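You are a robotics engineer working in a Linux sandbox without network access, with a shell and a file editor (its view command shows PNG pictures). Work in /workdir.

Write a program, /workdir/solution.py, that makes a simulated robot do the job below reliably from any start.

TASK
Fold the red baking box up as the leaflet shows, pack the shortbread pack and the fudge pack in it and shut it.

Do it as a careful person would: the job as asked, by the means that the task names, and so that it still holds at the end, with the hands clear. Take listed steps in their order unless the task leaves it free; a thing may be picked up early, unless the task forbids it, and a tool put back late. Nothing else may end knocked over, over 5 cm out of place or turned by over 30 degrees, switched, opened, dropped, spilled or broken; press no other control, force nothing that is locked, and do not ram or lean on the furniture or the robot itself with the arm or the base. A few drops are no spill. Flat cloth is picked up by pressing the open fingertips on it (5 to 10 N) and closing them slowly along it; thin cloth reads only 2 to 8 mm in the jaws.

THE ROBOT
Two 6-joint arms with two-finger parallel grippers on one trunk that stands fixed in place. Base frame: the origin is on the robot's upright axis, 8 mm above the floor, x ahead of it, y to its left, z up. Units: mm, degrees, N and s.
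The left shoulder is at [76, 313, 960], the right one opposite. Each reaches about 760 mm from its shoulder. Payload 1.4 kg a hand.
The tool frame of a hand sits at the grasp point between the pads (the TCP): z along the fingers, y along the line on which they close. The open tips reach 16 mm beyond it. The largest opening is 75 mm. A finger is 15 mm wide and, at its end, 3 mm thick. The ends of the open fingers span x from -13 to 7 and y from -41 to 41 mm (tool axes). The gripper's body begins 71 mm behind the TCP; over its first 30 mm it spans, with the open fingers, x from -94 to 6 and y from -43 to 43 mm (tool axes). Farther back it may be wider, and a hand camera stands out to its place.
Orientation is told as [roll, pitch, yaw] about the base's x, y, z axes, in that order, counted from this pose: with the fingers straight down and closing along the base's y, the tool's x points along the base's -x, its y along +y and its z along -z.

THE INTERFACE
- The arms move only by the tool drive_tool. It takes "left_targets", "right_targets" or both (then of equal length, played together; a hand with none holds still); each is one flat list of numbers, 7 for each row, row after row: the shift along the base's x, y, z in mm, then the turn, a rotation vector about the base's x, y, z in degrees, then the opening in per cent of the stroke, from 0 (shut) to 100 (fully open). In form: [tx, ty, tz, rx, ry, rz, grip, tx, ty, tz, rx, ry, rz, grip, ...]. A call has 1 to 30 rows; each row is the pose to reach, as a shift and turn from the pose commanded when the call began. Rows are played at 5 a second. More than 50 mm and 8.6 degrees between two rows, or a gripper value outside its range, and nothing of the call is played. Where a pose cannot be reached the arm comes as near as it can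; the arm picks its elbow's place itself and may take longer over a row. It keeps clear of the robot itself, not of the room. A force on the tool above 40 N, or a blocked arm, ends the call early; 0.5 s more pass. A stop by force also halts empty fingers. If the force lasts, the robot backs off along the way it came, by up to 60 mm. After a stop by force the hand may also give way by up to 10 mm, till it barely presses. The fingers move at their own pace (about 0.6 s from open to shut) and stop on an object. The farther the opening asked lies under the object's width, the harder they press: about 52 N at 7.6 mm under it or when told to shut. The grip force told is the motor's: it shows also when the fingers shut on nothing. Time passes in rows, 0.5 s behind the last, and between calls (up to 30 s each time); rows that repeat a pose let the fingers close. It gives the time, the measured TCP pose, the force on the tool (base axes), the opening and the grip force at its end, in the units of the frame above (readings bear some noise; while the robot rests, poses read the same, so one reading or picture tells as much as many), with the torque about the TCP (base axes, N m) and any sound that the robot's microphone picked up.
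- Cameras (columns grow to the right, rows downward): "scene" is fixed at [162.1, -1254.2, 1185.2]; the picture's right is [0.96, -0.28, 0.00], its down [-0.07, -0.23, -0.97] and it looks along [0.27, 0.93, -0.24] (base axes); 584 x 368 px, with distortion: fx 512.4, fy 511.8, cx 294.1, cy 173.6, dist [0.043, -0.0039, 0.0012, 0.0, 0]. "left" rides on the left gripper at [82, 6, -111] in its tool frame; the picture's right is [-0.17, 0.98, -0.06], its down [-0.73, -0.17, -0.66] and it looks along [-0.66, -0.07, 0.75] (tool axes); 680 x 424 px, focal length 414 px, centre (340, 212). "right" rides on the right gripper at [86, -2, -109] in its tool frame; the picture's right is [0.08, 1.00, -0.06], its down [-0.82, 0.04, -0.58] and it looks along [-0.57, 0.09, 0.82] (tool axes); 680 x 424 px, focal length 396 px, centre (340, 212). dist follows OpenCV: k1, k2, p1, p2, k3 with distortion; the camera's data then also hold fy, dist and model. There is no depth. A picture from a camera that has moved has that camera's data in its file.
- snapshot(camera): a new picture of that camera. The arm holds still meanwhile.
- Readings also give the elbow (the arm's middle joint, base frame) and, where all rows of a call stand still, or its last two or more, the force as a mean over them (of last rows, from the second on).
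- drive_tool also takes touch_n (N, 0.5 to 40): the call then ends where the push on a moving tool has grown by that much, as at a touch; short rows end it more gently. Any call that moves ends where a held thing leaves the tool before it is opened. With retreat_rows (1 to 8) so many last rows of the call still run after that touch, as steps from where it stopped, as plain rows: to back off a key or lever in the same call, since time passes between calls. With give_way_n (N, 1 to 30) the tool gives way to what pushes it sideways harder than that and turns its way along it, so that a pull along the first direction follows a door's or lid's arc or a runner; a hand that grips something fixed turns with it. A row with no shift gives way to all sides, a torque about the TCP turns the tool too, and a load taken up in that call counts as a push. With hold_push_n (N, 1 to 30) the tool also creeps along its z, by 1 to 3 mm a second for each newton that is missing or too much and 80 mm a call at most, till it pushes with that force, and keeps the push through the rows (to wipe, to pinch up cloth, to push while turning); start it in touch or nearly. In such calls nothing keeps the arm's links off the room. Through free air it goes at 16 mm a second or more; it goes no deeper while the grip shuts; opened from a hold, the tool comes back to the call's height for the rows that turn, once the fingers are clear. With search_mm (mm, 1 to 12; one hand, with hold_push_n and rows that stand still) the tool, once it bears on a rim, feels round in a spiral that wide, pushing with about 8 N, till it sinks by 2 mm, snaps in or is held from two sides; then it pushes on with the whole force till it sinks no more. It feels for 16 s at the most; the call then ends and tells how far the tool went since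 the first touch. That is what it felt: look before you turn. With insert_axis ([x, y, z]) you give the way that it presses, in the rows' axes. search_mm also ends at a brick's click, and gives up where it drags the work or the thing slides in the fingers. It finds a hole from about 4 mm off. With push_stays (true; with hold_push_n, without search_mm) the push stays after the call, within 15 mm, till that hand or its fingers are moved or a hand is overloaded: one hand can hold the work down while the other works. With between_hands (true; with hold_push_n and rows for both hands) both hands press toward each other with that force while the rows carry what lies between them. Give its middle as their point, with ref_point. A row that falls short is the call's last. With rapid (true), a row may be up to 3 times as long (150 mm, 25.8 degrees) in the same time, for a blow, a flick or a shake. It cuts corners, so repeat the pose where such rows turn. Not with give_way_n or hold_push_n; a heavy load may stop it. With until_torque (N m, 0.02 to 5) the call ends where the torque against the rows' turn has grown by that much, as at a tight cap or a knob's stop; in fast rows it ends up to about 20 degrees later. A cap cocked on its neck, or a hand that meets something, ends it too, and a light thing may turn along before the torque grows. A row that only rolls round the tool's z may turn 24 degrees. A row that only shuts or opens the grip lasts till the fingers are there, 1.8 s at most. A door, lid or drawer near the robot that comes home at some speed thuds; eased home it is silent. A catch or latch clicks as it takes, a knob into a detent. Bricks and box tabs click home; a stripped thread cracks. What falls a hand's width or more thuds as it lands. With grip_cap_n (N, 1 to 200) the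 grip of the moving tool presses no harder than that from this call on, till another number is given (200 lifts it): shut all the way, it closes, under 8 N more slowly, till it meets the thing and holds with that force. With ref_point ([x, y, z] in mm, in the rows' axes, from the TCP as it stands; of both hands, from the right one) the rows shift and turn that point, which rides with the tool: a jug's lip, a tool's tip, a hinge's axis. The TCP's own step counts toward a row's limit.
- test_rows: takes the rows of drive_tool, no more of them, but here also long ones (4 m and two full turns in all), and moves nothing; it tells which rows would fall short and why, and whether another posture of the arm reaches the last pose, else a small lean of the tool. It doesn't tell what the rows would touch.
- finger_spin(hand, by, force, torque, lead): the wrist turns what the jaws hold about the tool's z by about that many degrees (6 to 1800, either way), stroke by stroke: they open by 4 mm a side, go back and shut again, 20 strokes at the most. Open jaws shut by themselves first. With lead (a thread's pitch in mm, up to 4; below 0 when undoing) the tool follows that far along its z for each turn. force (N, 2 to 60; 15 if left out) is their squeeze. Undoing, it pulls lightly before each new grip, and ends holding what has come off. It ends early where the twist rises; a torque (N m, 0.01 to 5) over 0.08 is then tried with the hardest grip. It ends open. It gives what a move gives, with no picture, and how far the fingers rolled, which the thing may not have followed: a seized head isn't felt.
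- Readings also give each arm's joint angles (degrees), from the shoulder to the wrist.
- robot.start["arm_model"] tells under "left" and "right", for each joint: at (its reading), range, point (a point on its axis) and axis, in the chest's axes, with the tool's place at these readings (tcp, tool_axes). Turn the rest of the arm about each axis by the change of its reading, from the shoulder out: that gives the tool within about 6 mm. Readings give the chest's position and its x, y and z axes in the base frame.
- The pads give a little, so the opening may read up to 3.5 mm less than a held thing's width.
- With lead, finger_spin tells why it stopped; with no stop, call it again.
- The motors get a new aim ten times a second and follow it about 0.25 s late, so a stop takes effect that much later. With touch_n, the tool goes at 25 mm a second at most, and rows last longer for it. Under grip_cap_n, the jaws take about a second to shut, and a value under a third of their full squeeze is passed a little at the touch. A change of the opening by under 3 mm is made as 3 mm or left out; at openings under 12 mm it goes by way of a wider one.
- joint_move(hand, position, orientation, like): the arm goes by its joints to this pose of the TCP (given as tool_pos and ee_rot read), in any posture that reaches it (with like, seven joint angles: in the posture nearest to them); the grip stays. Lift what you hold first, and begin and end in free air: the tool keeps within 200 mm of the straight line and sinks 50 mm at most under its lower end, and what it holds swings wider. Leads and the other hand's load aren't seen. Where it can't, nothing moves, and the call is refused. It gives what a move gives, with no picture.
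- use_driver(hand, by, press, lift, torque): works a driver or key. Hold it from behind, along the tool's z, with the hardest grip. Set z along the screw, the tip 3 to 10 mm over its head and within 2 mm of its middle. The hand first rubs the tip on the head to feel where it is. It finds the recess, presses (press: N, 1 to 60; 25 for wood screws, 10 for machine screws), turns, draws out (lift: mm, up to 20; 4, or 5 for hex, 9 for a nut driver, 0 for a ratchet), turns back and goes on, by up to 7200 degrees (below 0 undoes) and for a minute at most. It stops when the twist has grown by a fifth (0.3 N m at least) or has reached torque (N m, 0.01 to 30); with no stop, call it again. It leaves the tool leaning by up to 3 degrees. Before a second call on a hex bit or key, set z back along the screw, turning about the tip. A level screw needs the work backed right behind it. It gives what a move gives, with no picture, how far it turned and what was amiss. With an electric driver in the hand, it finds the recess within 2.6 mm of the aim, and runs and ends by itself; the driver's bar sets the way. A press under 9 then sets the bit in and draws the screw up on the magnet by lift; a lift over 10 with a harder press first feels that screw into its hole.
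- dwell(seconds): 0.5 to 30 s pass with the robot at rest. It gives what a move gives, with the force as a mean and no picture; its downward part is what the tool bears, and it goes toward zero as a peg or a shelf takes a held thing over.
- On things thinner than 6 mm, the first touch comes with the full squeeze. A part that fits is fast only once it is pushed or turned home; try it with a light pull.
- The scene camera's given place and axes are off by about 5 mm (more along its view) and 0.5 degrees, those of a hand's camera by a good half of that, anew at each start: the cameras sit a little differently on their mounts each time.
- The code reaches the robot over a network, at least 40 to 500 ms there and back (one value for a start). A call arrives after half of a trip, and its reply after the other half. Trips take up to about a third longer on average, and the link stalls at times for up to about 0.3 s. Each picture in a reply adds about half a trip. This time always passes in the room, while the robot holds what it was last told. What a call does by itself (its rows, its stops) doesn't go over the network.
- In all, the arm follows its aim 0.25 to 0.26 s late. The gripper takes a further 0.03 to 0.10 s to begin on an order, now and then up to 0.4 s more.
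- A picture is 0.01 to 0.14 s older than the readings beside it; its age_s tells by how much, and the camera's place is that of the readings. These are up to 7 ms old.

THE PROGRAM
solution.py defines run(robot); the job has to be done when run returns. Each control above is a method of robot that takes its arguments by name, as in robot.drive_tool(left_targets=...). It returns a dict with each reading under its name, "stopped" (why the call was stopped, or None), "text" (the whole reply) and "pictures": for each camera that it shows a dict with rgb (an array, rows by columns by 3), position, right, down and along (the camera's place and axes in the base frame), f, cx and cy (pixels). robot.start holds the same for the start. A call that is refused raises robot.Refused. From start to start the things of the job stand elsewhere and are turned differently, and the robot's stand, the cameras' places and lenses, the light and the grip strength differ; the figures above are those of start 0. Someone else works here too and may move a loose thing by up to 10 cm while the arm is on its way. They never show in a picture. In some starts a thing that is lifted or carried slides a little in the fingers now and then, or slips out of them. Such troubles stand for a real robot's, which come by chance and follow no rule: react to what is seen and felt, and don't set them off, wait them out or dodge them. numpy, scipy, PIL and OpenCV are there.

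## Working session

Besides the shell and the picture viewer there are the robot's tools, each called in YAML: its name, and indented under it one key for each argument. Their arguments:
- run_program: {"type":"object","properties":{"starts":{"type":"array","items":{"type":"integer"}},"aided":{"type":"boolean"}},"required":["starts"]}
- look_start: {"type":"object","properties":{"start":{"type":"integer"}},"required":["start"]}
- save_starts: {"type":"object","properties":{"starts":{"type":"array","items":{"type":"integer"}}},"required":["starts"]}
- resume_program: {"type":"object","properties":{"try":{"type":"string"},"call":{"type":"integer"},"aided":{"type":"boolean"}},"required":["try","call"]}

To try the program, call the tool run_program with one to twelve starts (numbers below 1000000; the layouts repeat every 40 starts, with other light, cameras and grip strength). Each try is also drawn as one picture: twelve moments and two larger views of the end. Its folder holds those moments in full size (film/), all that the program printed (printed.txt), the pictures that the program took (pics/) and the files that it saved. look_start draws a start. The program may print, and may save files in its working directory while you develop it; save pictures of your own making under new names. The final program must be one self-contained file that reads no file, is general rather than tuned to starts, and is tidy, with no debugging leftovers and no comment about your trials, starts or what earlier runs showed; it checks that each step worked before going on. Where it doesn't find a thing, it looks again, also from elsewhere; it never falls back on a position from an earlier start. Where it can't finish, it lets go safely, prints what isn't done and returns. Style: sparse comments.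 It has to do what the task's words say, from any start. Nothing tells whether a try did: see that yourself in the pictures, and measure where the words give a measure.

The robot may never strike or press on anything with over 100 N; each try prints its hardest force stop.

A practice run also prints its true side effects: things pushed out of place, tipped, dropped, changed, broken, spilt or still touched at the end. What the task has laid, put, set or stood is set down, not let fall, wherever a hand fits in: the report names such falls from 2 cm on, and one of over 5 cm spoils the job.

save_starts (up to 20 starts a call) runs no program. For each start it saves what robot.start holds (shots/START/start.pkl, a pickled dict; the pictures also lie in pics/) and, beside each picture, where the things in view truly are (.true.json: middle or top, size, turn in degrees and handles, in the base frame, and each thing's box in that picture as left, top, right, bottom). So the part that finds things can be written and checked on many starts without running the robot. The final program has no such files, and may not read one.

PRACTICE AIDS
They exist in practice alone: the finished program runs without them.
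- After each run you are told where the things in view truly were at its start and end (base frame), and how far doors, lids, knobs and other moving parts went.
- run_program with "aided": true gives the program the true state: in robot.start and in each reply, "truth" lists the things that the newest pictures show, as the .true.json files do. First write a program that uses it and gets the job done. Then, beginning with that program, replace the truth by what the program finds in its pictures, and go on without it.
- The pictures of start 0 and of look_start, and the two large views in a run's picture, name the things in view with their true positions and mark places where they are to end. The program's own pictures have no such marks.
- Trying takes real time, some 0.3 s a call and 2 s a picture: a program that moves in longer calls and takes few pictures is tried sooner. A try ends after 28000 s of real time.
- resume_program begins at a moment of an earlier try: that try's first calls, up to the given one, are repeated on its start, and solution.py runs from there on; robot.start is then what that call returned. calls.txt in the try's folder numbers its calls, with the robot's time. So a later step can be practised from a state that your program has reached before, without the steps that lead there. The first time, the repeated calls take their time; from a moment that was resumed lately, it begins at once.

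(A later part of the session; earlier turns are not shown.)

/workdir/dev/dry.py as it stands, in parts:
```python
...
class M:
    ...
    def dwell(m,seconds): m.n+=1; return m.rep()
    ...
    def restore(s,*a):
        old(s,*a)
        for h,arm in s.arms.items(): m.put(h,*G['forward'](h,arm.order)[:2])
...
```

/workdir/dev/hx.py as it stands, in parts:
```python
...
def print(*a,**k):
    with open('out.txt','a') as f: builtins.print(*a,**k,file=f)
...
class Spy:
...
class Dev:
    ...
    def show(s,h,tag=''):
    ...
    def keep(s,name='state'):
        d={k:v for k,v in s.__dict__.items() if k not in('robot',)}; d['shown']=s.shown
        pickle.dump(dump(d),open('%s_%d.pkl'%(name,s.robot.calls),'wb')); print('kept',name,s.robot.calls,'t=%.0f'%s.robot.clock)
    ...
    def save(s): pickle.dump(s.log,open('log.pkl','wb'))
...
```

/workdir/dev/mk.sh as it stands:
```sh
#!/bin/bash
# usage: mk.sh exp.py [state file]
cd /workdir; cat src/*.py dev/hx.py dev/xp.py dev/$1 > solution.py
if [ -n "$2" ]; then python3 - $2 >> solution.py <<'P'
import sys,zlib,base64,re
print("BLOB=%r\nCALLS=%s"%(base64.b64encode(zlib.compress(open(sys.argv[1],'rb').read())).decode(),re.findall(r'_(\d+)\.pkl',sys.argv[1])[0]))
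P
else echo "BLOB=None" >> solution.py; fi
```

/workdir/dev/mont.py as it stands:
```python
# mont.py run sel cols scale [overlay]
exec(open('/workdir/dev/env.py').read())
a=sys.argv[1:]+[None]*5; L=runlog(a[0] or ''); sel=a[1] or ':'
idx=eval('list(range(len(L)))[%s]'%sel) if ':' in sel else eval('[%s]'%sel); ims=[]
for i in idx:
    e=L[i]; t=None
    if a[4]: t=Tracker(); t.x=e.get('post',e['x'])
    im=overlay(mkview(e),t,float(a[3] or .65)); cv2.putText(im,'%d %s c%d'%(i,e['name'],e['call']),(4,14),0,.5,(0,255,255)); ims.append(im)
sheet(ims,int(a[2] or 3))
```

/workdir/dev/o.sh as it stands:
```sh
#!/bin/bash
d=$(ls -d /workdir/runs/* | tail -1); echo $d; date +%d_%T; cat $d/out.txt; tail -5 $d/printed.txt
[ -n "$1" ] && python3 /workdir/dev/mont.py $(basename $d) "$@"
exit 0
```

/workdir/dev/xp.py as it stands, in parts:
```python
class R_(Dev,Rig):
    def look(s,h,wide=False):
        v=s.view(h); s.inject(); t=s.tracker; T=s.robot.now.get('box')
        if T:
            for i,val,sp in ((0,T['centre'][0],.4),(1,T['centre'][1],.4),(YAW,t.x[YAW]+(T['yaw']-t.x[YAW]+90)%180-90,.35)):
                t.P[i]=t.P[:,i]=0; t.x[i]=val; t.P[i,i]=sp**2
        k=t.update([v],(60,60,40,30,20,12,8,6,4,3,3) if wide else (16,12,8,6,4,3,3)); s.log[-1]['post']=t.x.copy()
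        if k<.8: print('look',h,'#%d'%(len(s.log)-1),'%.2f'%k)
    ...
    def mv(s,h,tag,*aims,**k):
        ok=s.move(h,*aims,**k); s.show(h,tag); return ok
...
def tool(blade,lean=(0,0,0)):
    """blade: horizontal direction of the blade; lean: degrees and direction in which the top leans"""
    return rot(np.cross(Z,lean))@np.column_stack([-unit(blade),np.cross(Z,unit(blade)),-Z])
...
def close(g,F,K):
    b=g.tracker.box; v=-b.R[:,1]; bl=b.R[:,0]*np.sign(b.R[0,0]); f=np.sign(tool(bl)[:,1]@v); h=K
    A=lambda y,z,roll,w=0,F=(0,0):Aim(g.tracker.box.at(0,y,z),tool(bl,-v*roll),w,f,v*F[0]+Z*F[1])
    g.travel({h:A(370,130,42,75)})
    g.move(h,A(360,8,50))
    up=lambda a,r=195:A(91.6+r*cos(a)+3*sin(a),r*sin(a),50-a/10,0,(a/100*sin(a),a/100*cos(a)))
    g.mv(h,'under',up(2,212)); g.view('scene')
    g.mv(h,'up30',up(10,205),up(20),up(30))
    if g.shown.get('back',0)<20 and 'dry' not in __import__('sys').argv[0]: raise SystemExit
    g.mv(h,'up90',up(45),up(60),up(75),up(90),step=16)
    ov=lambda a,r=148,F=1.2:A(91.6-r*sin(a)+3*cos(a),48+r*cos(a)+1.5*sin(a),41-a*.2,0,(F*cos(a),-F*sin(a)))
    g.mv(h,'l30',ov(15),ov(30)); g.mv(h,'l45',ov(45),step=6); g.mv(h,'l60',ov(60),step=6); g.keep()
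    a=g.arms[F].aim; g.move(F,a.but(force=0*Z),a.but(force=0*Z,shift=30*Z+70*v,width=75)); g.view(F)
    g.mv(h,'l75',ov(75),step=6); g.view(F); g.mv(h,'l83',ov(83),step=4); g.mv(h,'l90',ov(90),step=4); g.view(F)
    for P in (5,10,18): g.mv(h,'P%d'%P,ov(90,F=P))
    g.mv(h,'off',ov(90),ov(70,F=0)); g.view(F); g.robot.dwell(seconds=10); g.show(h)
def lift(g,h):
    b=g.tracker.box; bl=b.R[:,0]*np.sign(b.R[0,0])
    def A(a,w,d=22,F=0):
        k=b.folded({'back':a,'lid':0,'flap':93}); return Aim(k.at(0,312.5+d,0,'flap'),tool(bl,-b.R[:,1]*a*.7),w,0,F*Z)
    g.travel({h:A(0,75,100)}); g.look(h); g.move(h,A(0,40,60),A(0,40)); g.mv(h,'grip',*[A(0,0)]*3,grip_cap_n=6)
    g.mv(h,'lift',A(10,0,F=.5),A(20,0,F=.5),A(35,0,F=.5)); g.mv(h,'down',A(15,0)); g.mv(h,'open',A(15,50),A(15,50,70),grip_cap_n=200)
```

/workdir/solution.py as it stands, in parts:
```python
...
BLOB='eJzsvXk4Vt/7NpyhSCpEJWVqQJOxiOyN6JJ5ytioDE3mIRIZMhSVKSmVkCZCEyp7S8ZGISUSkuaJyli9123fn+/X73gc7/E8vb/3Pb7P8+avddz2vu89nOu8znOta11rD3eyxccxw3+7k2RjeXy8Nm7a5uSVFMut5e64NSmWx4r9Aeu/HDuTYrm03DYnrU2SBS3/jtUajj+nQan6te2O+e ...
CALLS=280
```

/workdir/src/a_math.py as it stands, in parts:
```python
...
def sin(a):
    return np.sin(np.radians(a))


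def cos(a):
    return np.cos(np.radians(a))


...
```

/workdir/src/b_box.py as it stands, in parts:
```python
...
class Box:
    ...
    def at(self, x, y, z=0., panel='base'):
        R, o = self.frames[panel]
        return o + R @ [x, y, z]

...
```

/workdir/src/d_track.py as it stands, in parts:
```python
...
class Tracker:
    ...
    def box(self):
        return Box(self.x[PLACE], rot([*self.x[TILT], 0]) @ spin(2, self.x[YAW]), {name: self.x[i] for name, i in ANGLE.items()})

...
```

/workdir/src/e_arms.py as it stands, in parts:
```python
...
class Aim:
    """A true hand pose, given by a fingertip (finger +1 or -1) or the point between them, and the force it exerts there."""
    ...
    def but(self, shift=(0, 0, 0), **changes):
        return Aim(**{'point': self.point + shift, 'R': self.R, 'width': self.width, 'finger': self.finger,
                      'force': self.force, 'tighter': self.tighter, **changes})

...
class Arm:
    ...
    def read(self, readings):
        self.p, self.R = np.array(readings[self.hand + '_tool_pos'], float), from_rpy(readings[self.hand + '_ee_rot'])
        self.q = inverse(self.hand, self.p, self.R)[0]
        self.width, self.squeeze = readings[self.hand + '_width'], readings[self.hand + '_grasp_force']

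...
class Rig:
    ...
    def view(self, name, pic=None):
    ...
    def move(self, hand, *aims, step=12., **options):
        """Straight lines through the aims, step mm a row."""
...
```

View /workdir/start0/pics/000_scene.png

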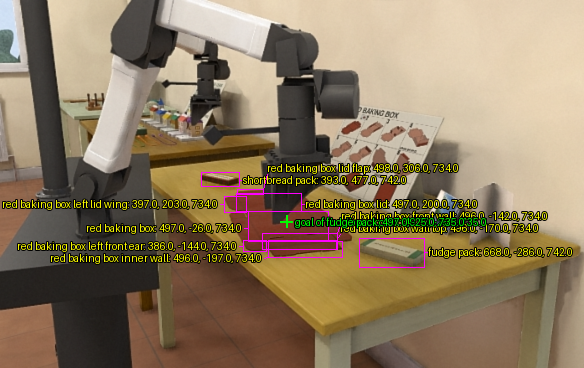

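```bash
cd /workdir; cat > dev/x1.py <<'E'
def run(robot):
    g=R_(Spy(robot)); g.restore(BLOB,CALLS); F='right'; K='left'
    try:
        b=g.tracker.box; v=-b.R[:,1]; bl=b.R[:,0]*np.sign(b.R[0,0]); f=np.sign(tool(bl)[:,1]@v); h=K
        A=lambda y,z,roll,w=0,F=(0,0):Aim(g.tracker.box.at(0,y,z),tool(bl,-v*roll),w,f,v*F[0]+Z*F[1])
        ov=lambda a,r=148,F=1.2:A(91.6-r*sin(a)+3*cos(a),48+r*cos(a)+1.5*sin(a),41-a*.2,0,(F*cos(a),-F*sin(a)))
        a=g.arms[F].aim; print(a.R,a.finger,b.R.T@(a.point-b.origin)); g.show(F)
        k=np.sign(a.R[:,1]@v); a=a.but(finger=k)
        g.mv(h,'l75',ov(75),step=6); g.mv(h,'l77',ov(77),step=4)
        for w in (14,18): g.mv(F,'tuck',a.but(width=w),a.but(width=w)); g.show(h); g.view(F)
        g.mv(h,'l82',ov(82,F=2.5),step=4); g.view(F)
        g.mv(F,'shut',a,a); g.keep()
        g.mv(h,'l90',ov(90),step=4); g.view(F)
        for P in (5,10,18): g.mv(h,'P%d'%P,ov(90,F=P))
        g.mv(h,'off',ov(90),ov(75,F=0)); g.view(F); g.robot.dwell(seconds=10); g.show(h); g.view('scene')
    except SystemExit: pass
    finally: g.save()
E
dev/mk.sh x1.py runs/061_start51/state_296.pkl; cd dev; python3 dry.py 11 v | tail -20
```

```text
299  l at (-0 -52 83) e (0 0 0) r (0 -0 0) F (-0.1 0.9 1.5) |1 w0/0 
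  5 move ('run', 867) right {'hand': 17}
301 tuck r at (0 -88 51) e (0 0 0) r (0 0 0) F (0.2 0.3 -0.2) |0 w18/0 
301  l at (-0 -52 83) e (0 0 0) r (0 -0 0) F (-0.1 0.9 1.5) |1 w0/0 
  7 move ('run', 868) left {'hand': 13}
303 l82 l at (-0 -55 70) e (0 0 0) r (0 0 -0) F (-0.1 0.8 1.6) |1 w0/0 
305 shut r at (0 -88 51) e (0 0 0) r (0 0 0) F (-0.2 -0.2 0.1) |0 w0/0 
kept state 305 t=0
  10 move ('run', 870) left {'hand': 16}
306 l90 l at (0 -56 50) e (0 0 0) r (-0 0 0) F (-0.1 0.8 1.6) |1 w0/0 
  12 move ('run', 871) left {'hand': 16}
308 P5 l at (0 -56 50) e (0 0 0) r (-0 0 0) F (-0.0 0.7 1.7) |1 w0/0 
  13 move ('run', 871) left {'hand': 16}
309 P10 l at (0 -56 50) e (0 0 0) r (-0 0 -0) F (0.0 0.6 1.8) |1 w0/0 
  14 move ('run', 871) left {'hand': 16}
310 P18 l at (0 -56 50) e (0 0 0) r (0 0 0) F (0.1 0.4 1.8) |1 w0/0 
  15 move ('run', 872) left {'hand': 16}
311 off l at (-0 -51 88) e (0 0 0) r (0 -0 -0) F (0.1 -0.9 -1.5) |1 w0/0 
313  l at (-0 -51 88) e (0 0 0) r (0 -0 -0) F (0.1 -0.9 -1.5) |1 w0/0 
calls 18 rows 36
```

resume_program:
  try: "061_start51"
  call: 296
  aided: true

```text
start 51: the program ran to its end; ended at 653 s after 18 calls; force stops 0; side effects: baking box roll is still touched; baking box lid is still touched; picture: runs/062_start51/film.png
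truly, at the start (base frame, mm): red baking box middle [349.0, -44.0, 743.0], turned 1.0 degrees; shortbread pack middle [352.0, -476.0, 751.0], turned 47.0 degrees; red baking box inside top [349.0, -42.0, 744.0], turned 1.0 degrees; fudge pack middle [570.0, 185.0, 751.0], turned 167.0 degrees; red baking box inner wall middle [352.0, -214.0, 743.0], turned to 0.0 degrees (shut 90.0, open 0.0); red baking box wall top middle [351.0, -187.0, 743.0], turned to -0.0 degrees (shut 90.0, open 0.0); red baking box front wall middle [351.0, -160.0, 743.0], turned to -0.0 degrees (shut 90.0, open 0.0); red baking box left front ear middle [241.0, -163.0, 743.0], turned to -0.0 degrees (shut 90.0, open 0.0); red baking box lid flap middle [343.0, 288.0, 743.0], turned to 0.0 degrees (shut 90.0, open 0.0); red baking box right front ear middle [462.0, -160.0, 743.0], turned to -0.0 degrees (shut 90.0, open 0.0); red baking box left side middle [238.0, -46.0, 743.0], turned to 0.0 degrees (shut 90.0, open 0.0); red baking box right side middle [460.0, -42.0, 743.0], turned to 0.0 degrees (shut 90.0, open 0.0); red baking box left lid wing middle [244.0, 184.0, 743.0], turned to 0.0 degrees (shut 90.0, open 0.0); red baking box lid middle [345.0, 182.0, 743.0], turned to 0.0 degrees (shut 90.0, open 0.0); leaflet middle [650.0, -171.0, 874.0], turned -89.0 degrees; red baking box right lid wing middle [446.0, 187.0, 743.0], turned to 0.0 degrees (shut 90.0, open 0.0)
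truly, at the end (base frame, mm): red baking box middle [383.0, -25.0, 743.0], turned 0.0 degrees; shortbread pack middle [352.0, -476.0, 751.0], turned 47.0 degrees; fudge pack middle [577.0, 185.0, 751.0], turned 167.0 degrees; red baking box wall top middle [383.0, -113.0, 791.0], turned to 89.0 degrees (shut 90.0, open 0.0); red baking box lid flap middle [383.0, -101.0, 810.0], turned to 94.8 degrees (shut 90.0, open 0.0); red baking box front wall middle [383.0, -117.0, 767.0], turned to 89.4 degrees (shut 90.0, open 0.0); red baking box inner wall middle [383.0, -109.0, 767.0], turned to 90.2 degrees (shut 90.0, open 0.0); red baking box lid middle [383.0, -14.0, 810.0], turned to 80.9 degrees (shut 90.0, open 0.0); red baking box left front ear middle [326.0, -113.0, 767.0], turned to 89.6 degrees (shut 90.0, open 0.0); red baking box left lid wing middle [302.0, -22.0, 793.0], turned to 92.4 degrees (shut 90.0, open 0.0); red baking box right lid wing middle [463.0, -21.0, 793.0], turned to 94.8 degrees (shut 90.0, open 0.0); red baking box left side middle [297.0, -25.0, 767.0], turned to 90.1 degrees (shut 90.0, open 0.0); red baking box right side middle [469.0, -24.0, 767.0], turned to 90.5 degrees (shut 90.0, open 0.0); red baking box back wall middle [383.0, 68.0, 767.0], turned to 86.3 degrees (shut 90.0, open 0.0); red baking box left back ear middle [323.0, 63.0, 767.0], turned to 90.6 degrees (shut 90.0, open 0.0); red baking box right back ear middle [442.0, 63.0, 767.0], turned to 90.7 degrees (shut 90.0, open 0.0)
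truly, parts that move: red baking box inner wall turns from 90 (shut) to 0 (open) degrees: 0 at the start, 0 to 90.3 on the way, 90.2 at the end; red baking box wall top turns from 90 (shut) to 0 (open) degrees: -0 at the start, -0 to 89 on the way, 89 at the end; red baking box front wall turns from 90 (shut) to 0 (open) degrees: -0 at the start, -0 to 89.5 on the way, 89.4 at the end; red baking box left front ear turns from 90 (shut) to 0 (open) degrees: -0 at the start, -0 to 89.6 on the way, 89.6 at the end; red baking box lid flap turns from 90 (shut) to 0 (open) degrees: 0 at the start, 0 to 122.7 on the way, 94.8 at the end; red baking box right front ear turns from 90 (shut) to 0 (open) degrees: -0 at the start, -0 to -0 on the way, -0 at the end; red baking box left side turns from 90 (shut) to 0 (open) degrees: 0 at the start, 0 to 90.1 on the way, 90.1 at the end; red baking box right side turns from 90 (shut) to 0 (open) degrees: 0 at the start, 0 to 90.6 on the way, 90.5 at the end
```

```bash
cd /workdir; dev/o.sh : 3 .6
```

```text
/workdir/runs/062_start51
04_15:25:55
[[-1.   0.   0. ]
 [ 0.   0.9  0.5]
 [ 0.   0.5 -0.9]] 0.0 [  0.2 -87.7  51. ]
296  r at (-1 -89 51) e (-1 -1 -0) r (0 0 0) F (-0.1 0.3 -10.6) |12 w0/40 
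297 l75 l at (-1 -48 91) e (-1 3 3) r (0 0 0) F (-0.1 -0.9 -1.9) |8 w0/36  lid=73.2
298 l77 l at (-1 -48 91) e (-1 4 8) r (0 0 0) F (0.2 -2.1 -3.7) |8 w0/36  flap=87.2
299 tuck r at (-2 -86 52) e (-2 2 1) r (0 0 0) F (0.0 -0.5 -9.9) |9 w13/0  flap=113.4 lid=75.6
299  l at (1 -49 86) e (1 3 3) r (0 0 0) F (0.1 -1.6 -2.9) |4 w0/36 
301 tuck r at (-2 -86 51) e (-2 2 0) r (1 0 0) F (0.0 -0.3 -10.5) |13 w18/0  flap=120.4 lid=76.3 back=90.0
301  l at (1 -49 86) e (1 3 3) r (0 0 0) F (0.1 -1.5 -2.7) |4 w0/36 
303 l82 l at (0 -50 82) e (0 4 12) r (-0 0 0) F (0.2 -2.9 -6.2) |10 w0/36  flap=122.7 lid=77.4
305 shut r at (-0 -85 51) e (-0 2 -0) r (0 0 -0) F (-0.1 -0.8 -9.7) |15 w0/40  flap=95.3 lid=82.4 back=90.6 dB(1 2 0 0 0)
kept state 305 t=632
306 l90 l at (-1 -53 47) e (-1 3 -2) r (1 0 0) F (0.0 -0.2 -0.5) |4 w0/37  flap=94.8 lid=91.1 dB(1 2 0 0 0)
308 P5 l at (-1 -54 47) e (-1 3 -3) r (1 0 -0) F (0.2 -0.2 -3.9) |6 w0/36  lid=91.7 dB(1 2 0 0 0)
309 P10 l at (-1 -54 47) e (-1 2 -3) r (1 -0 0) F (-0.1 0.2 -9.1) |11 w0/36  dB(1 2 0 0 0)
310 P18 l at (-0 -55 49) e (-0 2 -1) r (0 0 -0) F (-0.0 -0.0 -19.0) |16 w0/36  dB(1 2 0 0 0)
311 off l at (-1 -48 85) e (-1 3 -3) r (1 0 0) F (0.0 -0.4 -0.1) |7 w0/37  lid=80.9 back=86.3 LBE=90.7 dB(1 2 0 0 0)
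313  l at (-1 -48 85) e (-1 3 -3) r (1 0 0) F (0.0 -0.4 -0.1) |4 w0/37  dB(1 2 0 0 0)
```

View /workdir/dev/a.png

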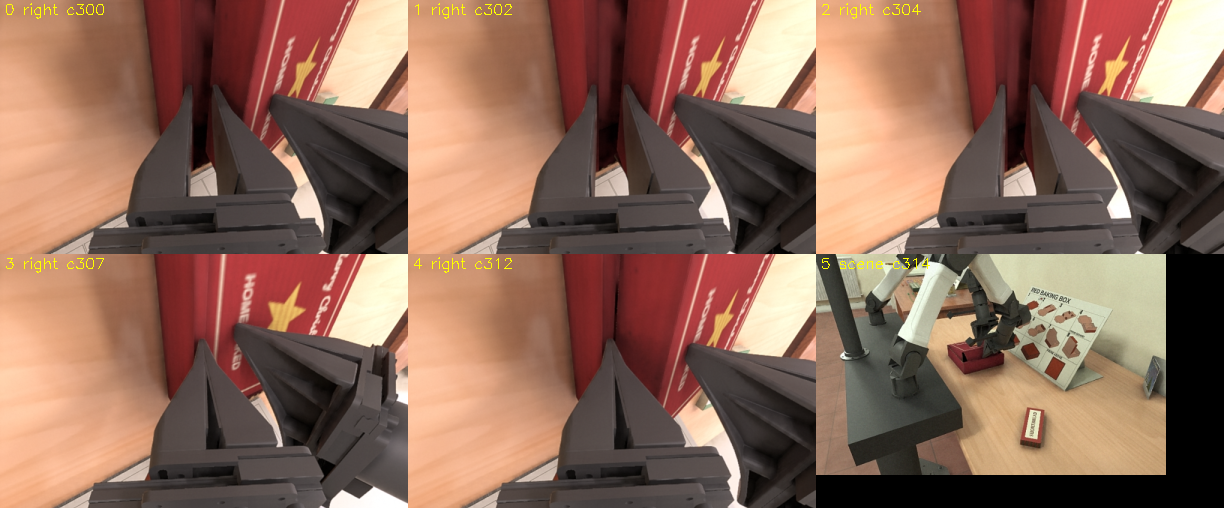

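```bash
cd /workdir; python3 - <<'E'
s=open('dev/xp.py').read()
i=s.index("    a=g.arms[F].aim; g.move(F,a.but(force=0*Z)"); j=s.index("def lift")
s=s[:i]+'''    tuck(g,F,K)
def tuck(g,F,K):
    b=g.tracker.box; v=-b.R[:,1]; bl=b.R[:,0]*np.sign(b.R[0,0]); f=np.sign(tool(bl)[:,1]@v); h=K
    A=lambda y,z,roll,w=0,F=(0,0):Aim(g.tracker.box.at(0,y,z),tool(bl,-v*roll),w,f,v*F[0]+Z*F[1])
    ov=lambda a,r=148,F=1.2:A(91.6-r*sin(a)+3*cos(a),48+r*cos(a)+1.5*sin(a),41-a*.15,0,(F*cos(a),-F*sin(a)))
    a=g.arms[F].aim; a=a.but(finger=np.sign(a.R[:,1]@v))
    g.mv(h,'l70',ov(70),step=6); g.view(F); g.mv(h,'l77',ov(77),step=4)
    for k in range(3):
        g.mv(F,'tuck',a.but(width=13),a.but(width=13)); g.mv(h,'l82',ov(82),step=4); g.mv(F,'shut',a,a); g.show(h)
        if g.shown.get('lid',90)>80: break
    g.mv(h,'l90',ov(90,F=3),step=4); g.view(F)
    for P in (8,18): g.mv(h,'P%d'%P,ov(90,F=P))
    g.mv(h,'off',ov(90),ov(70,F=0)); g.view(F); g.robot.dwell(seconds=10); g.show(h); g.keep()
'''+s[j:]
s=s.replace("def lift(g,h):","def lift(g,h,fl=93):").replace("'flap':93})","'flap':fl})").replace("-b.R[:,1]*a*.7)","-b.R[:,1]*(a+fl-95))").replace("*[A(0,0)]*3,grip_cap_n=6","*[A(0,0)]*6,grip_cap_n=8")
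s+='''def unbend(g,h,to):
    b=g.tracker.box; bl=b.R[:,0]*np.sign(b.R[0,0]); u=b.R[:,1]
    A=lambda a,F=0,r=32:Aim(b.at(0,312.5+r*cos(a)-4*sin(a),r*sin(a)+1.5),tool(bl,-u*10),0,0,F*(u*sin(a)-Z*cos(a)))
    g.move(h,A(110).but(shift=50*Z),A(110))
    for t in to:
        g.mv(h,'un%d'%t,*[A(a,3) for a in range(90,t-1,-15)],step=6); g.mv(h,'rest',A(60),A(90),A(110))
        if g.shown.get('flap',0)<68: break
    g.move(h,A(110).but(shift=50*Z))
'''
open('dev/xp.py','w').write(s)
E
cat > dev/x1.py <<'E'
def run(robot):
    g=R_(Spy(robot)); g.restore(BLOB,CALLS); F='right'; K='left'
    try:
        unbend(g,K,(45,30,15,0)); lift(g,K,g.shown['flap']); close(g,F,K)
    except SystemExit: pass
    finally: g.save()
E
dev/mk.sh x1.py runs/061_start51/state_287.pkl; cd dev; python3 dry.py 11 | tail -20
```

```text
  30 move ('tuck', 856) left {'hand': 17}
  32 move ('tuck', 856) right {'hand': 17}
  33 move ('tuck', 856) left {'hand': 17}
  35 move ('tuck', 856) right {'hand': 17}
  36 move ('tuck', 856) left {'hand': 17}
calls 44 rows 238
```

resume_program:
  try: "061_start51"
  call: 287
  aided: true

```text
start 51: the program ran to its end; ended at 696 s after 45 calls; force stops 0; side effects: none; picture: runs/063_start51/film.png
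truly, at the start (base frame, mm): red baking box middle [349.0, -44.0, 743.0], turned 1.0 degrees; shortbread pack middle [352.0, -476.0, 751.0], turned 47.0 degrees; red baking box inside top [349.0, -42.0, 744.0], turned 1.0 degrees; fudge pack middle [570.0, 185.0, 751.0], turned 167.0 degrees; red baking box inner wall middle [352.0, -214.0, 743.0], turned to 0.0 degrees (shut 90.0, open 0.0); red baking box wall top middle [351.0, -187.0, 743.0], turned to -0.0 degrees (shut 90.0, open 0.0); red baking box front wall middle [351.0, -160.0, 743.0], turned to -0.0 degrees (shut 90.0, open 0.0); red baking box left front ear middle [241.0, -163.0, 743.0], turned to -0.0 degrees (shut 90.0, open 0.0); red baking box lid flap middle [343.0, 288.0, 743.0], turned to 0.0 degrees (shut 90.0, open 0.0); red baking box right front ear middle [462.0, -160.0, 743.0], turned to -0.0 degrees (shut 90.0, open 0.0); red baking box left side middle [238.0, -46.0, 743.0], turned to 0.0 degrees (shut 90.0, open 0.0); red baking box right side middle [460.0, -42.0, 743.0], turned to 0.0 degrees (shut 90.0, open 0.0); red baking box left lid wing middle [244.0, 184.0, 743.0], turned to 0.0 degrees (shut 90.0, open 0.0); red baking box lid middle [345.0, 182.0, 743.0], turned to 0.0 degrees (shut 90.0, open 0.0); leaflet middle [650.0, -171.0, 874.0], turned -89.0 degrees; red baking box right lid wing middle [446.0, 187.0, 743.0], turned to 0.0 degrees (shut 90.0, open 0.0)
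truly, at the end (base frame, mm): red baking box middle [386.0, -29.0, 743.0], turned 0.0 degrees; shortbread pack middle [352.0, -476.0, 751.0], turned 47.0 degrees; red baking box inside top [386.0, -28.0, 744.0], turned 0.0 degrees; fudge pack middle [577.0, 185.0, 751.0], turned 167.0 degrees; red baking box front wall middle [386.0, -121.0, 767.0], turned to 89.4 degrees (shut 90.0, open 0.0); red baking box wall top middle [386.0, -118.0, 791.0], turned to 88.9 degrees (shut 90.0, open 0.0); red baking box inner wall middle [386.0, -114.0, 767.0], turned to 90.3 degrees (shut 90.0, open 0.0); red baking box right front ear middle [443.0, -118.0, 767.0], turned to 89.6 degrees (shut 90.0, open 0.0); red baking box left side middle [299.0, -30.0, 767.0], turned to 90.1 degrees (shut 90.0, open 0.0); red baking box right side middle [472.0, -29.0, 767.0], turned to 90.5 degrees (shut 90.0, open 0.0); red baking box left back ear middle [326.0, 58.0, 767.0], turned to 92.1 degrees (shut 90.0, open 0.0); red baking box right back ear middle [445.0, 58.0, 767.0], turned to 92.4 degrees (shut 90.0, open 0.0); red baking box back wall middle [385.0, 86.0, 746.0], turned to 6.2 degrees (shut 90.0, open 0.0); red baking box lid middle [385.0, 196.0, 759.0], turned to 0.8 degrees (shut 90.0, open 0.0); red baking box left lid wing middle [304.0, 197.0, 778.0], turned to 92.4 degrees (shut 90.0, open 0.0); red baking box right lid wing middle [465.0, 197.0, 778.0], turned to 94.8 degrees (shut 90.0, open 0.0)
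truly, parts that move: red baking box inner wall turns from 90 (shut) to 0 (open) degrees: 0 at the start, 0 to 90.3 on the way, 90.3 at the end; red baking box wall top turns from 90 (shut) to 0 (open) degrees: -0 at the start, -0 to 88.9 on the way, 88.9 at the end; red baking box front wall turns from 90 (shut) to 0 (open) degrees: -0 at the start, -0 to 89.4 on the way, 89.4 at the end; red baking box left front ear turns from 90 (shut) to 0 (open) degrees: -0 at the start, -0 to 89.6 on the way, 89.6 at the end; red baking box lid flap turns from 90 (shut) to 0 (open) degrees: 0 at the start, 0 to 94.9 on the way, 77.9 at the end; red baking box right front ear turns from 90 (shut) to 0 (open) degrees: -0 at the start, -0 to 89.6 on the way, 89.6 at the end; red baking box left side turns from 90 (shut) to 0 (open) degrees: 0 at the start, 0 to 90.1 on the way, 90.1 at the end; red baking box right side turns from 90 (shut) to 0 (open) degrees: 0 at the start, 0 to 90.6 on the way, 90.5 at the end
```

```bash
cd /workdir; dev/o.sh : 3 .6
```

```text
/workdir/runs/063_start51
04_15:29:52
289 un45 l at (-3 339 20) e (-3 7 -4) r (2 1 0) F (0.3 0.6 -0.3) |2 w0/40  flap=78.3 lid=-0.2 back=4.1 dB(3 27 2 1 1)
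290 rest l at (-2 299 31) e (-2 1 -1) r (0 0 -0) F (0.2 -0.2 1.1) |3 w0/39  dB(3 27 0 1 0)
291 un30 l at (-3 347 14) e (-3 9 -4) r (2 0 0) F (-0.0 -0.6 -0.3) |3 w0/40  dB(2 34 6 0 3)
292 rest l at (-0 298 32) e (-0 1 0) r (0 0 0) F (0.1 -0.0 -0.2) |6 w0/39  back=3.2 dB(2 34 0 0 0)
293 un15 l at (-5 347 4) e (-5 5 -6) r (1 1 0) F (0.2 -0.7 0.6) |4 w0/39  dB(2 35 5 0 3)
294 rest l at (0 299 33) e (0 1 1) r (0 -0 -0) F (-0.0 -0.1 0.2) |4 w0/40  dB(2 35 0 0 0)
295 un0 l at (-3 347 2) e (-3 2 1) r (1 0 0) F (0.1 -0.4 -3.3) |8 w0/39  dB(2 36 4 0 3)
296 rest l at (2 299 32) e (2 1 1) r (-0 -0 -0) F (0.0 -0.0 -0.1) |4 w0/40  dB(2 35 0 0 0)
301 grip l at (-2 281 20) e (-0 -0 -1) r (0 0 0) F (0.2 0.1 0.1) |1 w16/0  back=2.1
302 lift l at (-2 229 147) e (-1 0 0) r (0 0 -0) F (0.0 -0.0 0.4) |4 w0/21 
303 down l at (-3 269 77) e (-2 1 -2) r (0 0 -0) F (0.1 -0.2 1.8) |2 w0/21 
304 open l at (-2 266 126) e (-1 1 -1) r (-0 0 -0) F (0.2 -0.0 -0.3) |3 w50/0 
307 under l at (-3 304 6) e (-3 0 -2) r (0 1 -0) F (0.2 -0.3 -0.0) |6 w0/40  dB(1 -6 0 -0 0)
309 up30 l at (-2 261 95) e (-2 -1 -2) r (0 0 -0) F (0.0 0.3 0.9) |4 w0/41  lid=2.7 back=24.0 dB(1 -28 0 -0 0)
310 up90 l at (-2 91 196) e (-2 -4 1) r (-1 0 -0) F (-0.1 0.0 -0.6) |3 w0/40  lid=1.0 back=6.2 dB(1 -47 0 -0 0)
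311 l30 l at (-1 16 175) e (-1 -4 -2) r (-1 0 -0) F (0.1 0.3 -0.1) |4 w0/40  dB(1 -47 0 -0 0)
312 l45 l at (-1 -13 151) e (-1 -2 -3) r (-0 0 -0) F (-0.0 -0.1 -0.6) |5 w0/40  dB(1 -47 0 -0 0)
313 l60 l at (-2 -35 120) e (-2 -0 -4) r (0 0 -0) F (-0.2 0.5 0.3) |7 w0/40  dB(1 -47 0 -0 0)
kept state 313 t=660
314 l70 l at (-3 -45 94) e (-3 2 -6) r (1 0 -0) F (-0.1 0.5 0.7) |3 w0/40  dB(1 -47 0 -0 0)
316 l77 l at (-2 -50 77) e (-2 2 -6) r (1 1 -0) F (0.1 -0.3 -0.8) |5 w0/40  dB(1 -47 0 -0 0)
317 tuck r at (-11 -143 20) e (-9 -20 -31) r (-6 1 0) F (0.2 -0.2 0.4) |2 w13/0  dB(1 -38 3 -0 2)
318 l82 l at (-1 -54 65) e (-1 1 -5) r (1 0 -0) F (-0.0 0.5 0.2) |4 w0/40  dB(2 -37 3 -0 2)
319 shut r at (-7 -142 23) e (-5 -19 -28) r (-6 1 0) F (0.2 0.2 -1.0) |1 w0/40  dB(2 -38 0 -0 0)
319  l at (-1 -54 65) e (-1 1 -5) r (1 0 -0) F (0.0 0.4 0.2) |3 w0/40  dB(2 -38 0 -0 0)
320 tuck r at (-8 -144 22) e (-6 -21 -29) r (-6 1 0) F (-0.0 0.5 -1.1) |3 w13/0  dB(2 -38 0 -0 0)
321 l82 l at (-1 -51 66) e (-1 4 -4) r (1 1 0) F (0.1 -0.8 -1.2) |4 w0/40  dB(2 -38 0 -0 0)
322 shut r at (-7 -141 24) e (-5 -19 -27) r (-6 0 0) F (0.2 0.2 -1.2) |3 w0/40  dB(2 -38 0 -0 0)
322  l at (-1 -51 66) e (-1 3 -4) r (1 1 0) F (0.1 -0.7 -1.2) |2 w0/40  dB(2 -38 0 -0 0)
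323 tuck r at (-9 -143 22) e (-6 -20 -29) r (-6 1 0) F (0.1 0.2 -0.6) |1 w13/0  dB(2 -37 0 -0 0)
324 l82 l at (-3 -53 65) e (-3 2 -5) r (1 0 -0) F (-0.0 0.6 0.2) |6 w0/40  dB(2 -37 0 -0 0)
325 shut r at (-6 -142 24) e (-4 -19 -27) r (-6 1 -0) F (0.1 0.2 -1.3) |2 w0/40  dB(2 -37 0 -0 0)
325  l at (-3 -53 65) e (-3 2 -5) r (1 0 -0) F (0.0 0.5 0.1) |2 w0/40  dB(2 -37 0 -0 0)
326 l90 l at (-2 -49 37) e (-2 7 -13) r (3 0 0) F (-0.1 0.3 0.4) |7 w0/40  dB(2 -37 0 -0 0)
328 P8 l at (-0 -42 31) e (-0 15 -19) r (5 -0 1) F (-0.6 0.0 -2.8) |3 w0/40  dB(2 -37 0 -0 0)
329 P18 l at (-9 -22 5) e (-9 35 -45) r (10 1 1) F (-0.9 0.8 -7.3) |8 w0/40  dB(2 -37 0 -0 0)
330 off l at (-1 -44 97) e (-1 2 -3) r (0 0 0) F (-0.2 0.1 0.4) |2 w0/40  dB(2 -37 0 -0 0)
332  l at (-1 -44 97) e (-1 2 -3) r (0 0 0) F (-0.2 0.1 0.4) |3 w0/40  dB(2 -37 0 -0 0)
kept state 332 t=696
```

```bash
cd /workdir; cat > dev/x1.py <<'E'
def run(robot):
    g=R_(Spy(robot)); g.restore(BLOB,CALLS); F='right'; K='left'
    try:
        a=g.arms[F].aim; g.mv(F,'press',a.but(force=-26*Z))
        unbend(g,K,(45,30,15)); g.mv(F,'press',a); g.look(K); g.keep(); lift(g,K,g.shown['flap']); g.look(K); close(g,F,K)
    except SystemExit: pass
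    finally: g.save()
E
sed -i "s/g.shown.get('back',0)<20/g.shown.get('back',0)<26/" dev/xp.py
dev/mk.sh x1.py runs/061_start51/state_287.pkl
```

```text
(no output)
```

resume_program:
  try: "061_start51"
  call: 287
  aided: true

```text
start 51: the program ran to its end; ended at 683 s after 39 calls; force stops 0; side effects: baking box lid is still touched; picture: runs/064_start51/film.png
truly, at the start (base frame, mm): red baking box middle [349.0, -44.0, 743.0], turned 1.0 degrees; shortbread pack middle [352.0, -476.0, 751.0], turned 47.0 degrees; red baking box inside top [349.0, -42.0, 744.0], turned 1.0 degrees; fudge pack middle [570.0, 185.0, 751.0], turned 167.0 degrees; red baking box inner wall middle [352.0, -214.0, 743.0], turned to 0.0 degrees (shut 90.0, open 0.0); red baking box wall top middle [351.0, -187.0, 743.0], turned to -0.0 degrees (shut 90.0, open 0.0); red baking box front wall middle [351.0, -160.0, 743.0], turned to -0.0 degrees (shut 90.0, open 0.0); red baking box left front ear middle [241.0, -163.0, 743.0], turned to -0.0 degrees (shut 90.0, open 0.0); red baking box lid flap middle [343.0, 288.0, 743.0], turned to 0.0 degrees (shut 90.0, open 0.0); red baking box right front ear middle [462.0, -160.0, 743.0], turned to -0.0 degrees (shut 90.0, open 0.0); red baking box left side middle [238.0, -46.0, 743.0], turned to 0.0 degrees (shut 90.0, open 0.0); red baking box right side middle [460.0, -42.0, 743.0], turned to 0.0 degrees (shut 90.0, open 0.0); red baking box left lid wing middle [244.0, 184.0, 743.0], turned to 0.0 degrees (shut 90.0, open 0.0); red baking box lid middle [345.0, 182.0, 743.0], turned to 0.0 degrees (shut 90.0, open 0.0); leaflet middle [650.0, -171.0, 874.0], turned -89.0 degrees; red baking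 box right lid wing middle [446.0, 187.0, 743.0], turned to 0.0 degrees (shut 90.0, open 0.0)
truly, at the end (base frame, mm): red baking box middle [383.0, -29.0, 743.0], turned 0.0 degrees; shortbread pack middle [352.0, -476.0, 751.0], turned 47.0 degrees; red baking box inside top [383.0, -28.0, 744.0], turned 0.0 degrees; fudge pack middle [577.0, 185.0, 751.0], turned 167.0 degrees; red baking box wall top middle [383.0, -118.0, 791.0], turned to 90.6 degrees (shut 90.0, open 0.0); red baking box front wall middle [383.0, -121.0, 767.0], turned to 89.4 degrees (shut 90.0, open 0.0); red baking box inner wall middle [383.0, -114.0, 767.0], turned to 88.6 degrees (shut 90.0, open 0.0); red baking box lid flap middle [383.0, -117.0, 851.0], turned to -9.6 degrees (shut 90.0, open 0.0); red baking box lid middle [383.0, -17.0, 817.0], turned to 77.1 degrees (shut 90.0, open 0.0); red baking box right front ear middle [440.0, -118.0, 767.0], turned to 89.6 degrees (shut 90.0, open 0.0); red baking box left lid wing middle [301.0, -25.0, 800.0], turned to 91.0 degrees (shut 90.0, open 0.0); red baking box right lid wing middle [464.0, -25.0, 800.0], turned to 92.9 degrees (shut 90.0, open 0.0); red baking box left side middle [296.0, -29.0, 767.0], turned to 90.0 degrees (shut 90.0, open 0.0); red baking box right side middle [469.0, -29.0, 767.0], turned to 90.5 degrees (shut 90.0, open 0.0); red baking box back wall middle [383.0, 64.0, 767.0], turned to 85.6 degrees (shut 90.0, open 0.0); red baking box left back ear middle [323.0, 59.0, 767.0], turned to 89.4 degrees (shut 90.0, open 0.0)
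truly, parts that move: red baking box inner wall turns from 90 (shut) to 0 (open) degrees: 0 at the start, 0 to 90.3 on the way, 88.6 at the end; red baking box wall top turns from 90 (shut) to 0 (open) degrees: -0 at the start, -0 to 90.6 on the way, 90.6 at the end; red baking box front wall turns from 90 (shut) to 0 (open) degrees: -0 at the start, -0 to 89.6 on the way, 89.4 at the end; red baking box left front ear turns from 90 (shut) to 0 (open) degrees: -0 at the start, -0 to -0 on the way, -0 at the end; red baking box lid flap turns from 90 (shut) to 0 (open) degrees: 0 at the start, -68.4 to 86.7 on the way, -9.6 at the end; red baking box right front ear turns from 90 (shut) to 0 (open) degrees: -0 at the start, -0 to 89.6 on the way, 89.6 at the end; red baking box left side turns from 90 (shut) to 0 (open) degrees: 0 at the start, 0 to 90.1 on the way, 90 at the end; red baking box right side turns from 90 (shut) to 0 (open) degrees: 0 at the start, 0 to 90.5 on the way, 90.5 at the end
```

```bash
cd /workdir; dev/o.sh : 3 .6
```

```text
/workdir/runs/064_start51
04_15:32:04
288 press r at (-0 -87 53) e (-1 1 2) r (0 1 0) F (0.0 0.1 -27.7) |29 w0/40 
290 un45 l at (-4 332 19) e (-4 -1 -5) r (-0 1 0) F (0.4 1.9 0.8) |3 w0/40  flap=40.5 lid=-1.1 back=0.8
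291 rest l at (-2 299 31) e (-2 1 -0) r (0 0 0) F (0.2 -0.2 0.8) |4 w0/40  flap=72.1
292 un30 l at (-3 346 15) e (-3 8 -2) r (2 0 0) F (-0.1 -0.2 -1.7) |3 w0/40  flap=21.7
293 rest l at (-1 298 32) e (-1 1 0) r (-0 -0 -0) F (0.0 -0.1 0.8) |3 w0/39  flap=53.4
295 press r at (-1 -88 51) e (-1 -0 -0) r (0 0 0) F (-0.1 0.0 -10.3) |11 w0/40 
kept state 296 t=616
300 grip l at (2 326 17) e (2 -0 -1) r (-0 0 0) F (-0.1 0.1 -0.1) |2 w3/9  flap=48.3
301 lift l at (-1 275 148) e (-0 2 -1) r (0 0 0) F (-0.1 -0.2 0.3) |6 w3/9  lid=3.5 dB(-1 -0 0 -0 0)
302 down l at (0 316 76) e (1 3 -2) r (1 -0 0) F (-0.1 -0.3 0.8) |3 w3/10  flap=49.3 lid=1.8 dB(-1 -0 0 -0 0)
303 open l at (-2 332 121) e (-2 1 -2) r (0 0 -0) F (0.3 0.0 1.0) |5 w50/0  flap=53.5 dB(-1 -0 0 -0 0)
look left #2 0.55
307 under l at (-3 304 4) e (-3 0 -4) r (-0 1 -0) F (0.3 -0.1 0.2) |5 w0/40 
309 up30 l at (-2 263 95) e (-2 1 -2) r (-0 0 0) F (-0.1 -0.6 -0.0) |3 w0/41  flap=54.3 lid=3.6 back=29.5
310 up90 l at (-1 93 196) e (-1 -1 1) r (-0 0 -0) F (0.2 -0.9 -0.3) |5 w0/40  lid=10.4 back=82.3
311 l30 l at (0 21 175) e (0 1 -2) r (-0 0 -0) F (-0.3 -1.1 -1.2) |5 w0/41  lid=29.3 back=90.6
312 l45 l at (-0 -11 151) e (-0 0 -3) r (-0 0 -0) F (-0.3 -0.3 -0.6) |5 w0/40  lid=44.9
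313 l60 l at (-0 -34 121) e (-0 1 -2) r (0 0 0) F (0.0 -0.5 -0.6) |8 w0/40  lid=60.2
kept state 313 t=656
314 l70 l at (-1 -37 112) e (-1 9 12) r (1 0 0) F (0.6 -4.2 -4.0) |9 w0/40  flap=47.7 lid=68.3 back=86.9
316 l77 l at (-1 -51 80) e (-1 1 -3) r (0 0 -0) F (0.0 -0.0 -0.6) |8 w0/40  flap=53.6 lid=77.8 back=90.5 LBE=90.0 dB(-0 -3 0 -0 0)
317 tuck r at (-4 -115 24) e (-4 -28 -27) r (-7 -0 0) F (-0.6 2.2 -2.7) |6 w13/0  flap=59.1 dB(-0 -2 0 -0 0)
318 l82 l at (-1 -52 78) e (-1 3 8) r (-0 1 -0) F (0.5 -2.5 -4.2) |8 w0/40  flap=54.6 lid=78.8 dB(1 -2 0 -0 0)
319 shut r at (-2 -110 27) e (-1 -22 -24) r (-7 -0 -0) F (-0.2 1.3 -1.6) |3 w0/40  lid=80.8 RBE=90.0 dB(1 -2 0 -0 0)
319  l at (1 -53 74) e (1 1 4) r (-0 0 -0) F (0.2 -1.7 -3.5) |4 w0/40  dB(1 -2 0 -0 0)
320 l90 l at (-1 -54 64) e (-1 3 14) r (-0 1 0) F (0.7 -2.9 -6.7) |12 w0/40  flap=48.0 lid=85.0 dB(1 -2 0 -0 0)
322 P8 l at (-2 -55 63) e (-2 2 14) r (-0 1 -0) F (0.6 -2.5 -11.9) |14 w0/40  flap=41.9 lid=85.8 dB(1 -2 0 -0 0)
323 P18 l at (-3 -55 50) e (-3 1 0) r (-0 1 -0) F (0.2 -0.4 -20.0) |21 w0/40  rim=90.6 flap=-68.4 inner=88.6 lid=94.7 RW=92.9 LW=91.0 back=87.8 LBE=89.5 dB(1 -2 0 -0 0)
324 off l at (-2 -43 94) e (-2 3 -6) r (1 0 0) F (-0.0 -0.0 0.6) |4 w0/40  flap=-9.6 lid=77.1 back=85.6 dB(1 -2 0 -0 0)
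326  l at (-2 -43 94) e (-2 3 -6) r (1 0 0) F (-0.0 -0.0 0.6) |3 w0/40  dB(1 -2 0 -0 0)
kept state 326 t=683
```

```bash
cd /workdir; cat > dev/x1.py <<'E'
def run(robot):
    g=R_(Spy(robot)); g.restore(BLOB,CALLS); F='right'; K='left'
    try:
        a=g.arms[F].aim; g.mv(F,'press',a.but(force=-25*Z))
        unbend(g,K,(45,)); g.keep(); lift(g,K,g.shown['flap']); close(g,F,K)
    except SystemExit: pass
    finally: g.save()
E
python3 - <<'E'
s=open('dev/xp.py').read()
i=s.index("    g.mv(h,'l70',ov(70),step=6); g.view(F); g.mv(h,'l77'"); j=s.index("    for P in (8,18)")
s=s[:i]+'''    g.mv(h,'l66',ov(66),step=6); g.mv(h,'l71',ov(71),step=6); g.view(F); g.keep()
    for k in range(3):
        g.mv(F,'tuck',a.but(width=12),a.but(width=12)); g.mv(h,'l82',ov(82,F=3),step=4); g.view(F); g.mv(F,'shut',a,a); g.show(h)
        if g.shown.get('lid',90)>78: break
    g.mv(h,'l90',ov(90,F=4),step=4); g.view(F)
'''+s[j:]
open('dev/xp.py','w').write(s)
E
dev/mk.sh x1.py runs/061_start51/state_287.pkl
```

```text
(no output)
```

resume_program:
  try: "061_start51"
  call: 287
  aided: true

```text
start 51: the program ran to its end; ended at 679 s after 39 calls; force stops 0; side effects: baking box roll is still touched; baking box lid is still touched; picture: runs/065_start51/film.png
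truly, at the start (base frame, mm): red baking box middle [349.0, -44.0, 743.0], turned 1.0 degrees; shortbread pack middle [352.0, -476.0, 751.0], turned 47.0 degrees; red baking box inside top [349.0, -42.0, 744.0], turned 1.0 degrees; fudge pack middle [570.0, 185.0, 751.0], turned 167.0 degrees; red baking box inner wall middle [352.0, -214.0, 743.0], turned to 0.0 degrees (shut 90.0, open 0.0); red baking box wall top middle [351.0, -187.0, 743.0], turned to -0.0 degrees (shut 90.0, open 0.0); red baking box front wall middle [351.0, -160.0, 743.0], turned to -0.0 degrees (shut 90.0, open 0.0); red baking box left front ear middle [241.0, -163.0, 743.0], turned to -0.0 degrees (shut 90.0, open 0.0); red baking box lid flap middle [343.0, 288.0, 743.0], turned to 0.0 degrees (shut 90.0, open 0.0); red baking box right front ear middle [462.0, -160.0, 743.0], turned to -0.0 degrees (shut 90.0, open 0.0); red baking box left side middle [238.0, -46.0, 743.0], turned to 0.0 degrees (shut 90.0, open 0.0); red baking box right side middle [460.0, -42.0, 743.0], turned to 0.0 degrees (shut 90.0, open 0.0); red baking box left lid wing middle [244.0, 184.0, 743.0], turned to 0.0 degrees (shut 90.0, open 0.0); red baking box lid middle [345.0, 182.0, 743.0], turned to 0.0 degrees (shut 90.0, open 0.0); leaflet middle [650.0, -171.0, 874.0], turned -89.0 degrees; red baking box right lid wing middle [446.0, 187.0, 743.0], turned to 0.0 degrees (shut 90.0, open 0.0)
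truly, at the end (base frame, mm): red baking box middle [383.0, -27.0, 743.0], turned 0.0 degrees; shortbread pack middle [352.0, -476.0, 751.0], turned 47.0 degrees; red baking box inside top [383.0, -25.0, 745.0], turned 0.0 degrees; fudge pack middle [577.0, 185.0, 751.0], turned 167.0 degrees; red baking box wall top middle [384.0, -115.0, 791.0], turned to 94.0 degrees (shut 90.0, open 0.0); red baking box lid flap middle [384.0, -101.0, 821.0], turned to 94.8 degrees (shut 90.0, open 0.0); red baking box front wall middle [384.0, -118.0, 767.0], turned to 90.2 degrees (shut 90.0, open 0.0); red baking box inner wall middle [384.0, -111.0, 767.0], turned to 85.1 degrees (shut 90.0, open 0.0); red baking box lid middle [383.0, -15.0, 816.0], turned to 77.5 degrees (shut 90.0, open 0.0); red baking box right front ear middle [441.0, -115.0, 767.0], turned to 90.1 degrees (shut 90.0, open 0.0); red baking box left lid wing middle [302.0, -23.0, 799.0], turned to 92.3 degrees (shut 90.0, open 0.0); red baking box right lid wing middle [464.0, -23.0, 799.0], turned to 94.8 degrees (shut 90.0, open 0.0); red baking box left side middle [297.0, -27.0, 767.0], turned to 90.0 degrees (shut 90.0, open 0.0); red baking box right side middle [470.0, -26.0, 767.0], turned to 90.5 degrees (shut 90.0, open 0.0); red baking box back wall middle [383.0, 67.0, 767.0], turned to 85.7 degrees (shut 90.0, open 0.0); red baking box left back ear middle [323.0, 61.0, 767.0], turned to 90.2 degrees (shut 90.0, open 0.0)
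truly, parts that move: red baking box inner wall turns from 90 (shut) to 0 (open) degrees: 0 at the start, 0 to 90.3 on the way, 85.1 at the end; red baking box wall top turns from 90 (shut) to 0 (open) degrees: -0 at the start, -0 to 95.2 on the way, 94 at the end; red baking box front wall turns from 90 (shut) to 0 (open) degrees: -0 at the start, -0 to 90.5 on the way, 90.2 at the end; red baking box left front ear turns from 90 (shut) to 0 (open) degrees: -0 at the start, -0 to -0 on the way, -0 at the end; red baking box lid flap turns from 90 (shut) to 0 (open) degrees: 0 at the start, 0 to 118.3 on the way, 94.8 at the end; red baking box right front ear turns from 90 (shut) to 0 (open) degrees: -0 at the start, -0 to 90.1 on the way, 90.1 at the end; red baking box left side turns from 90 (shut) to 0 (open) degrees: 0 at the start, 0 to 90.1 on the way, 90 at the end; red baking box right side turns from 90 (shut) to 0 (open) degrees: 0 at the start, 0 to 90.5 on the way, 90.5 at the end
```

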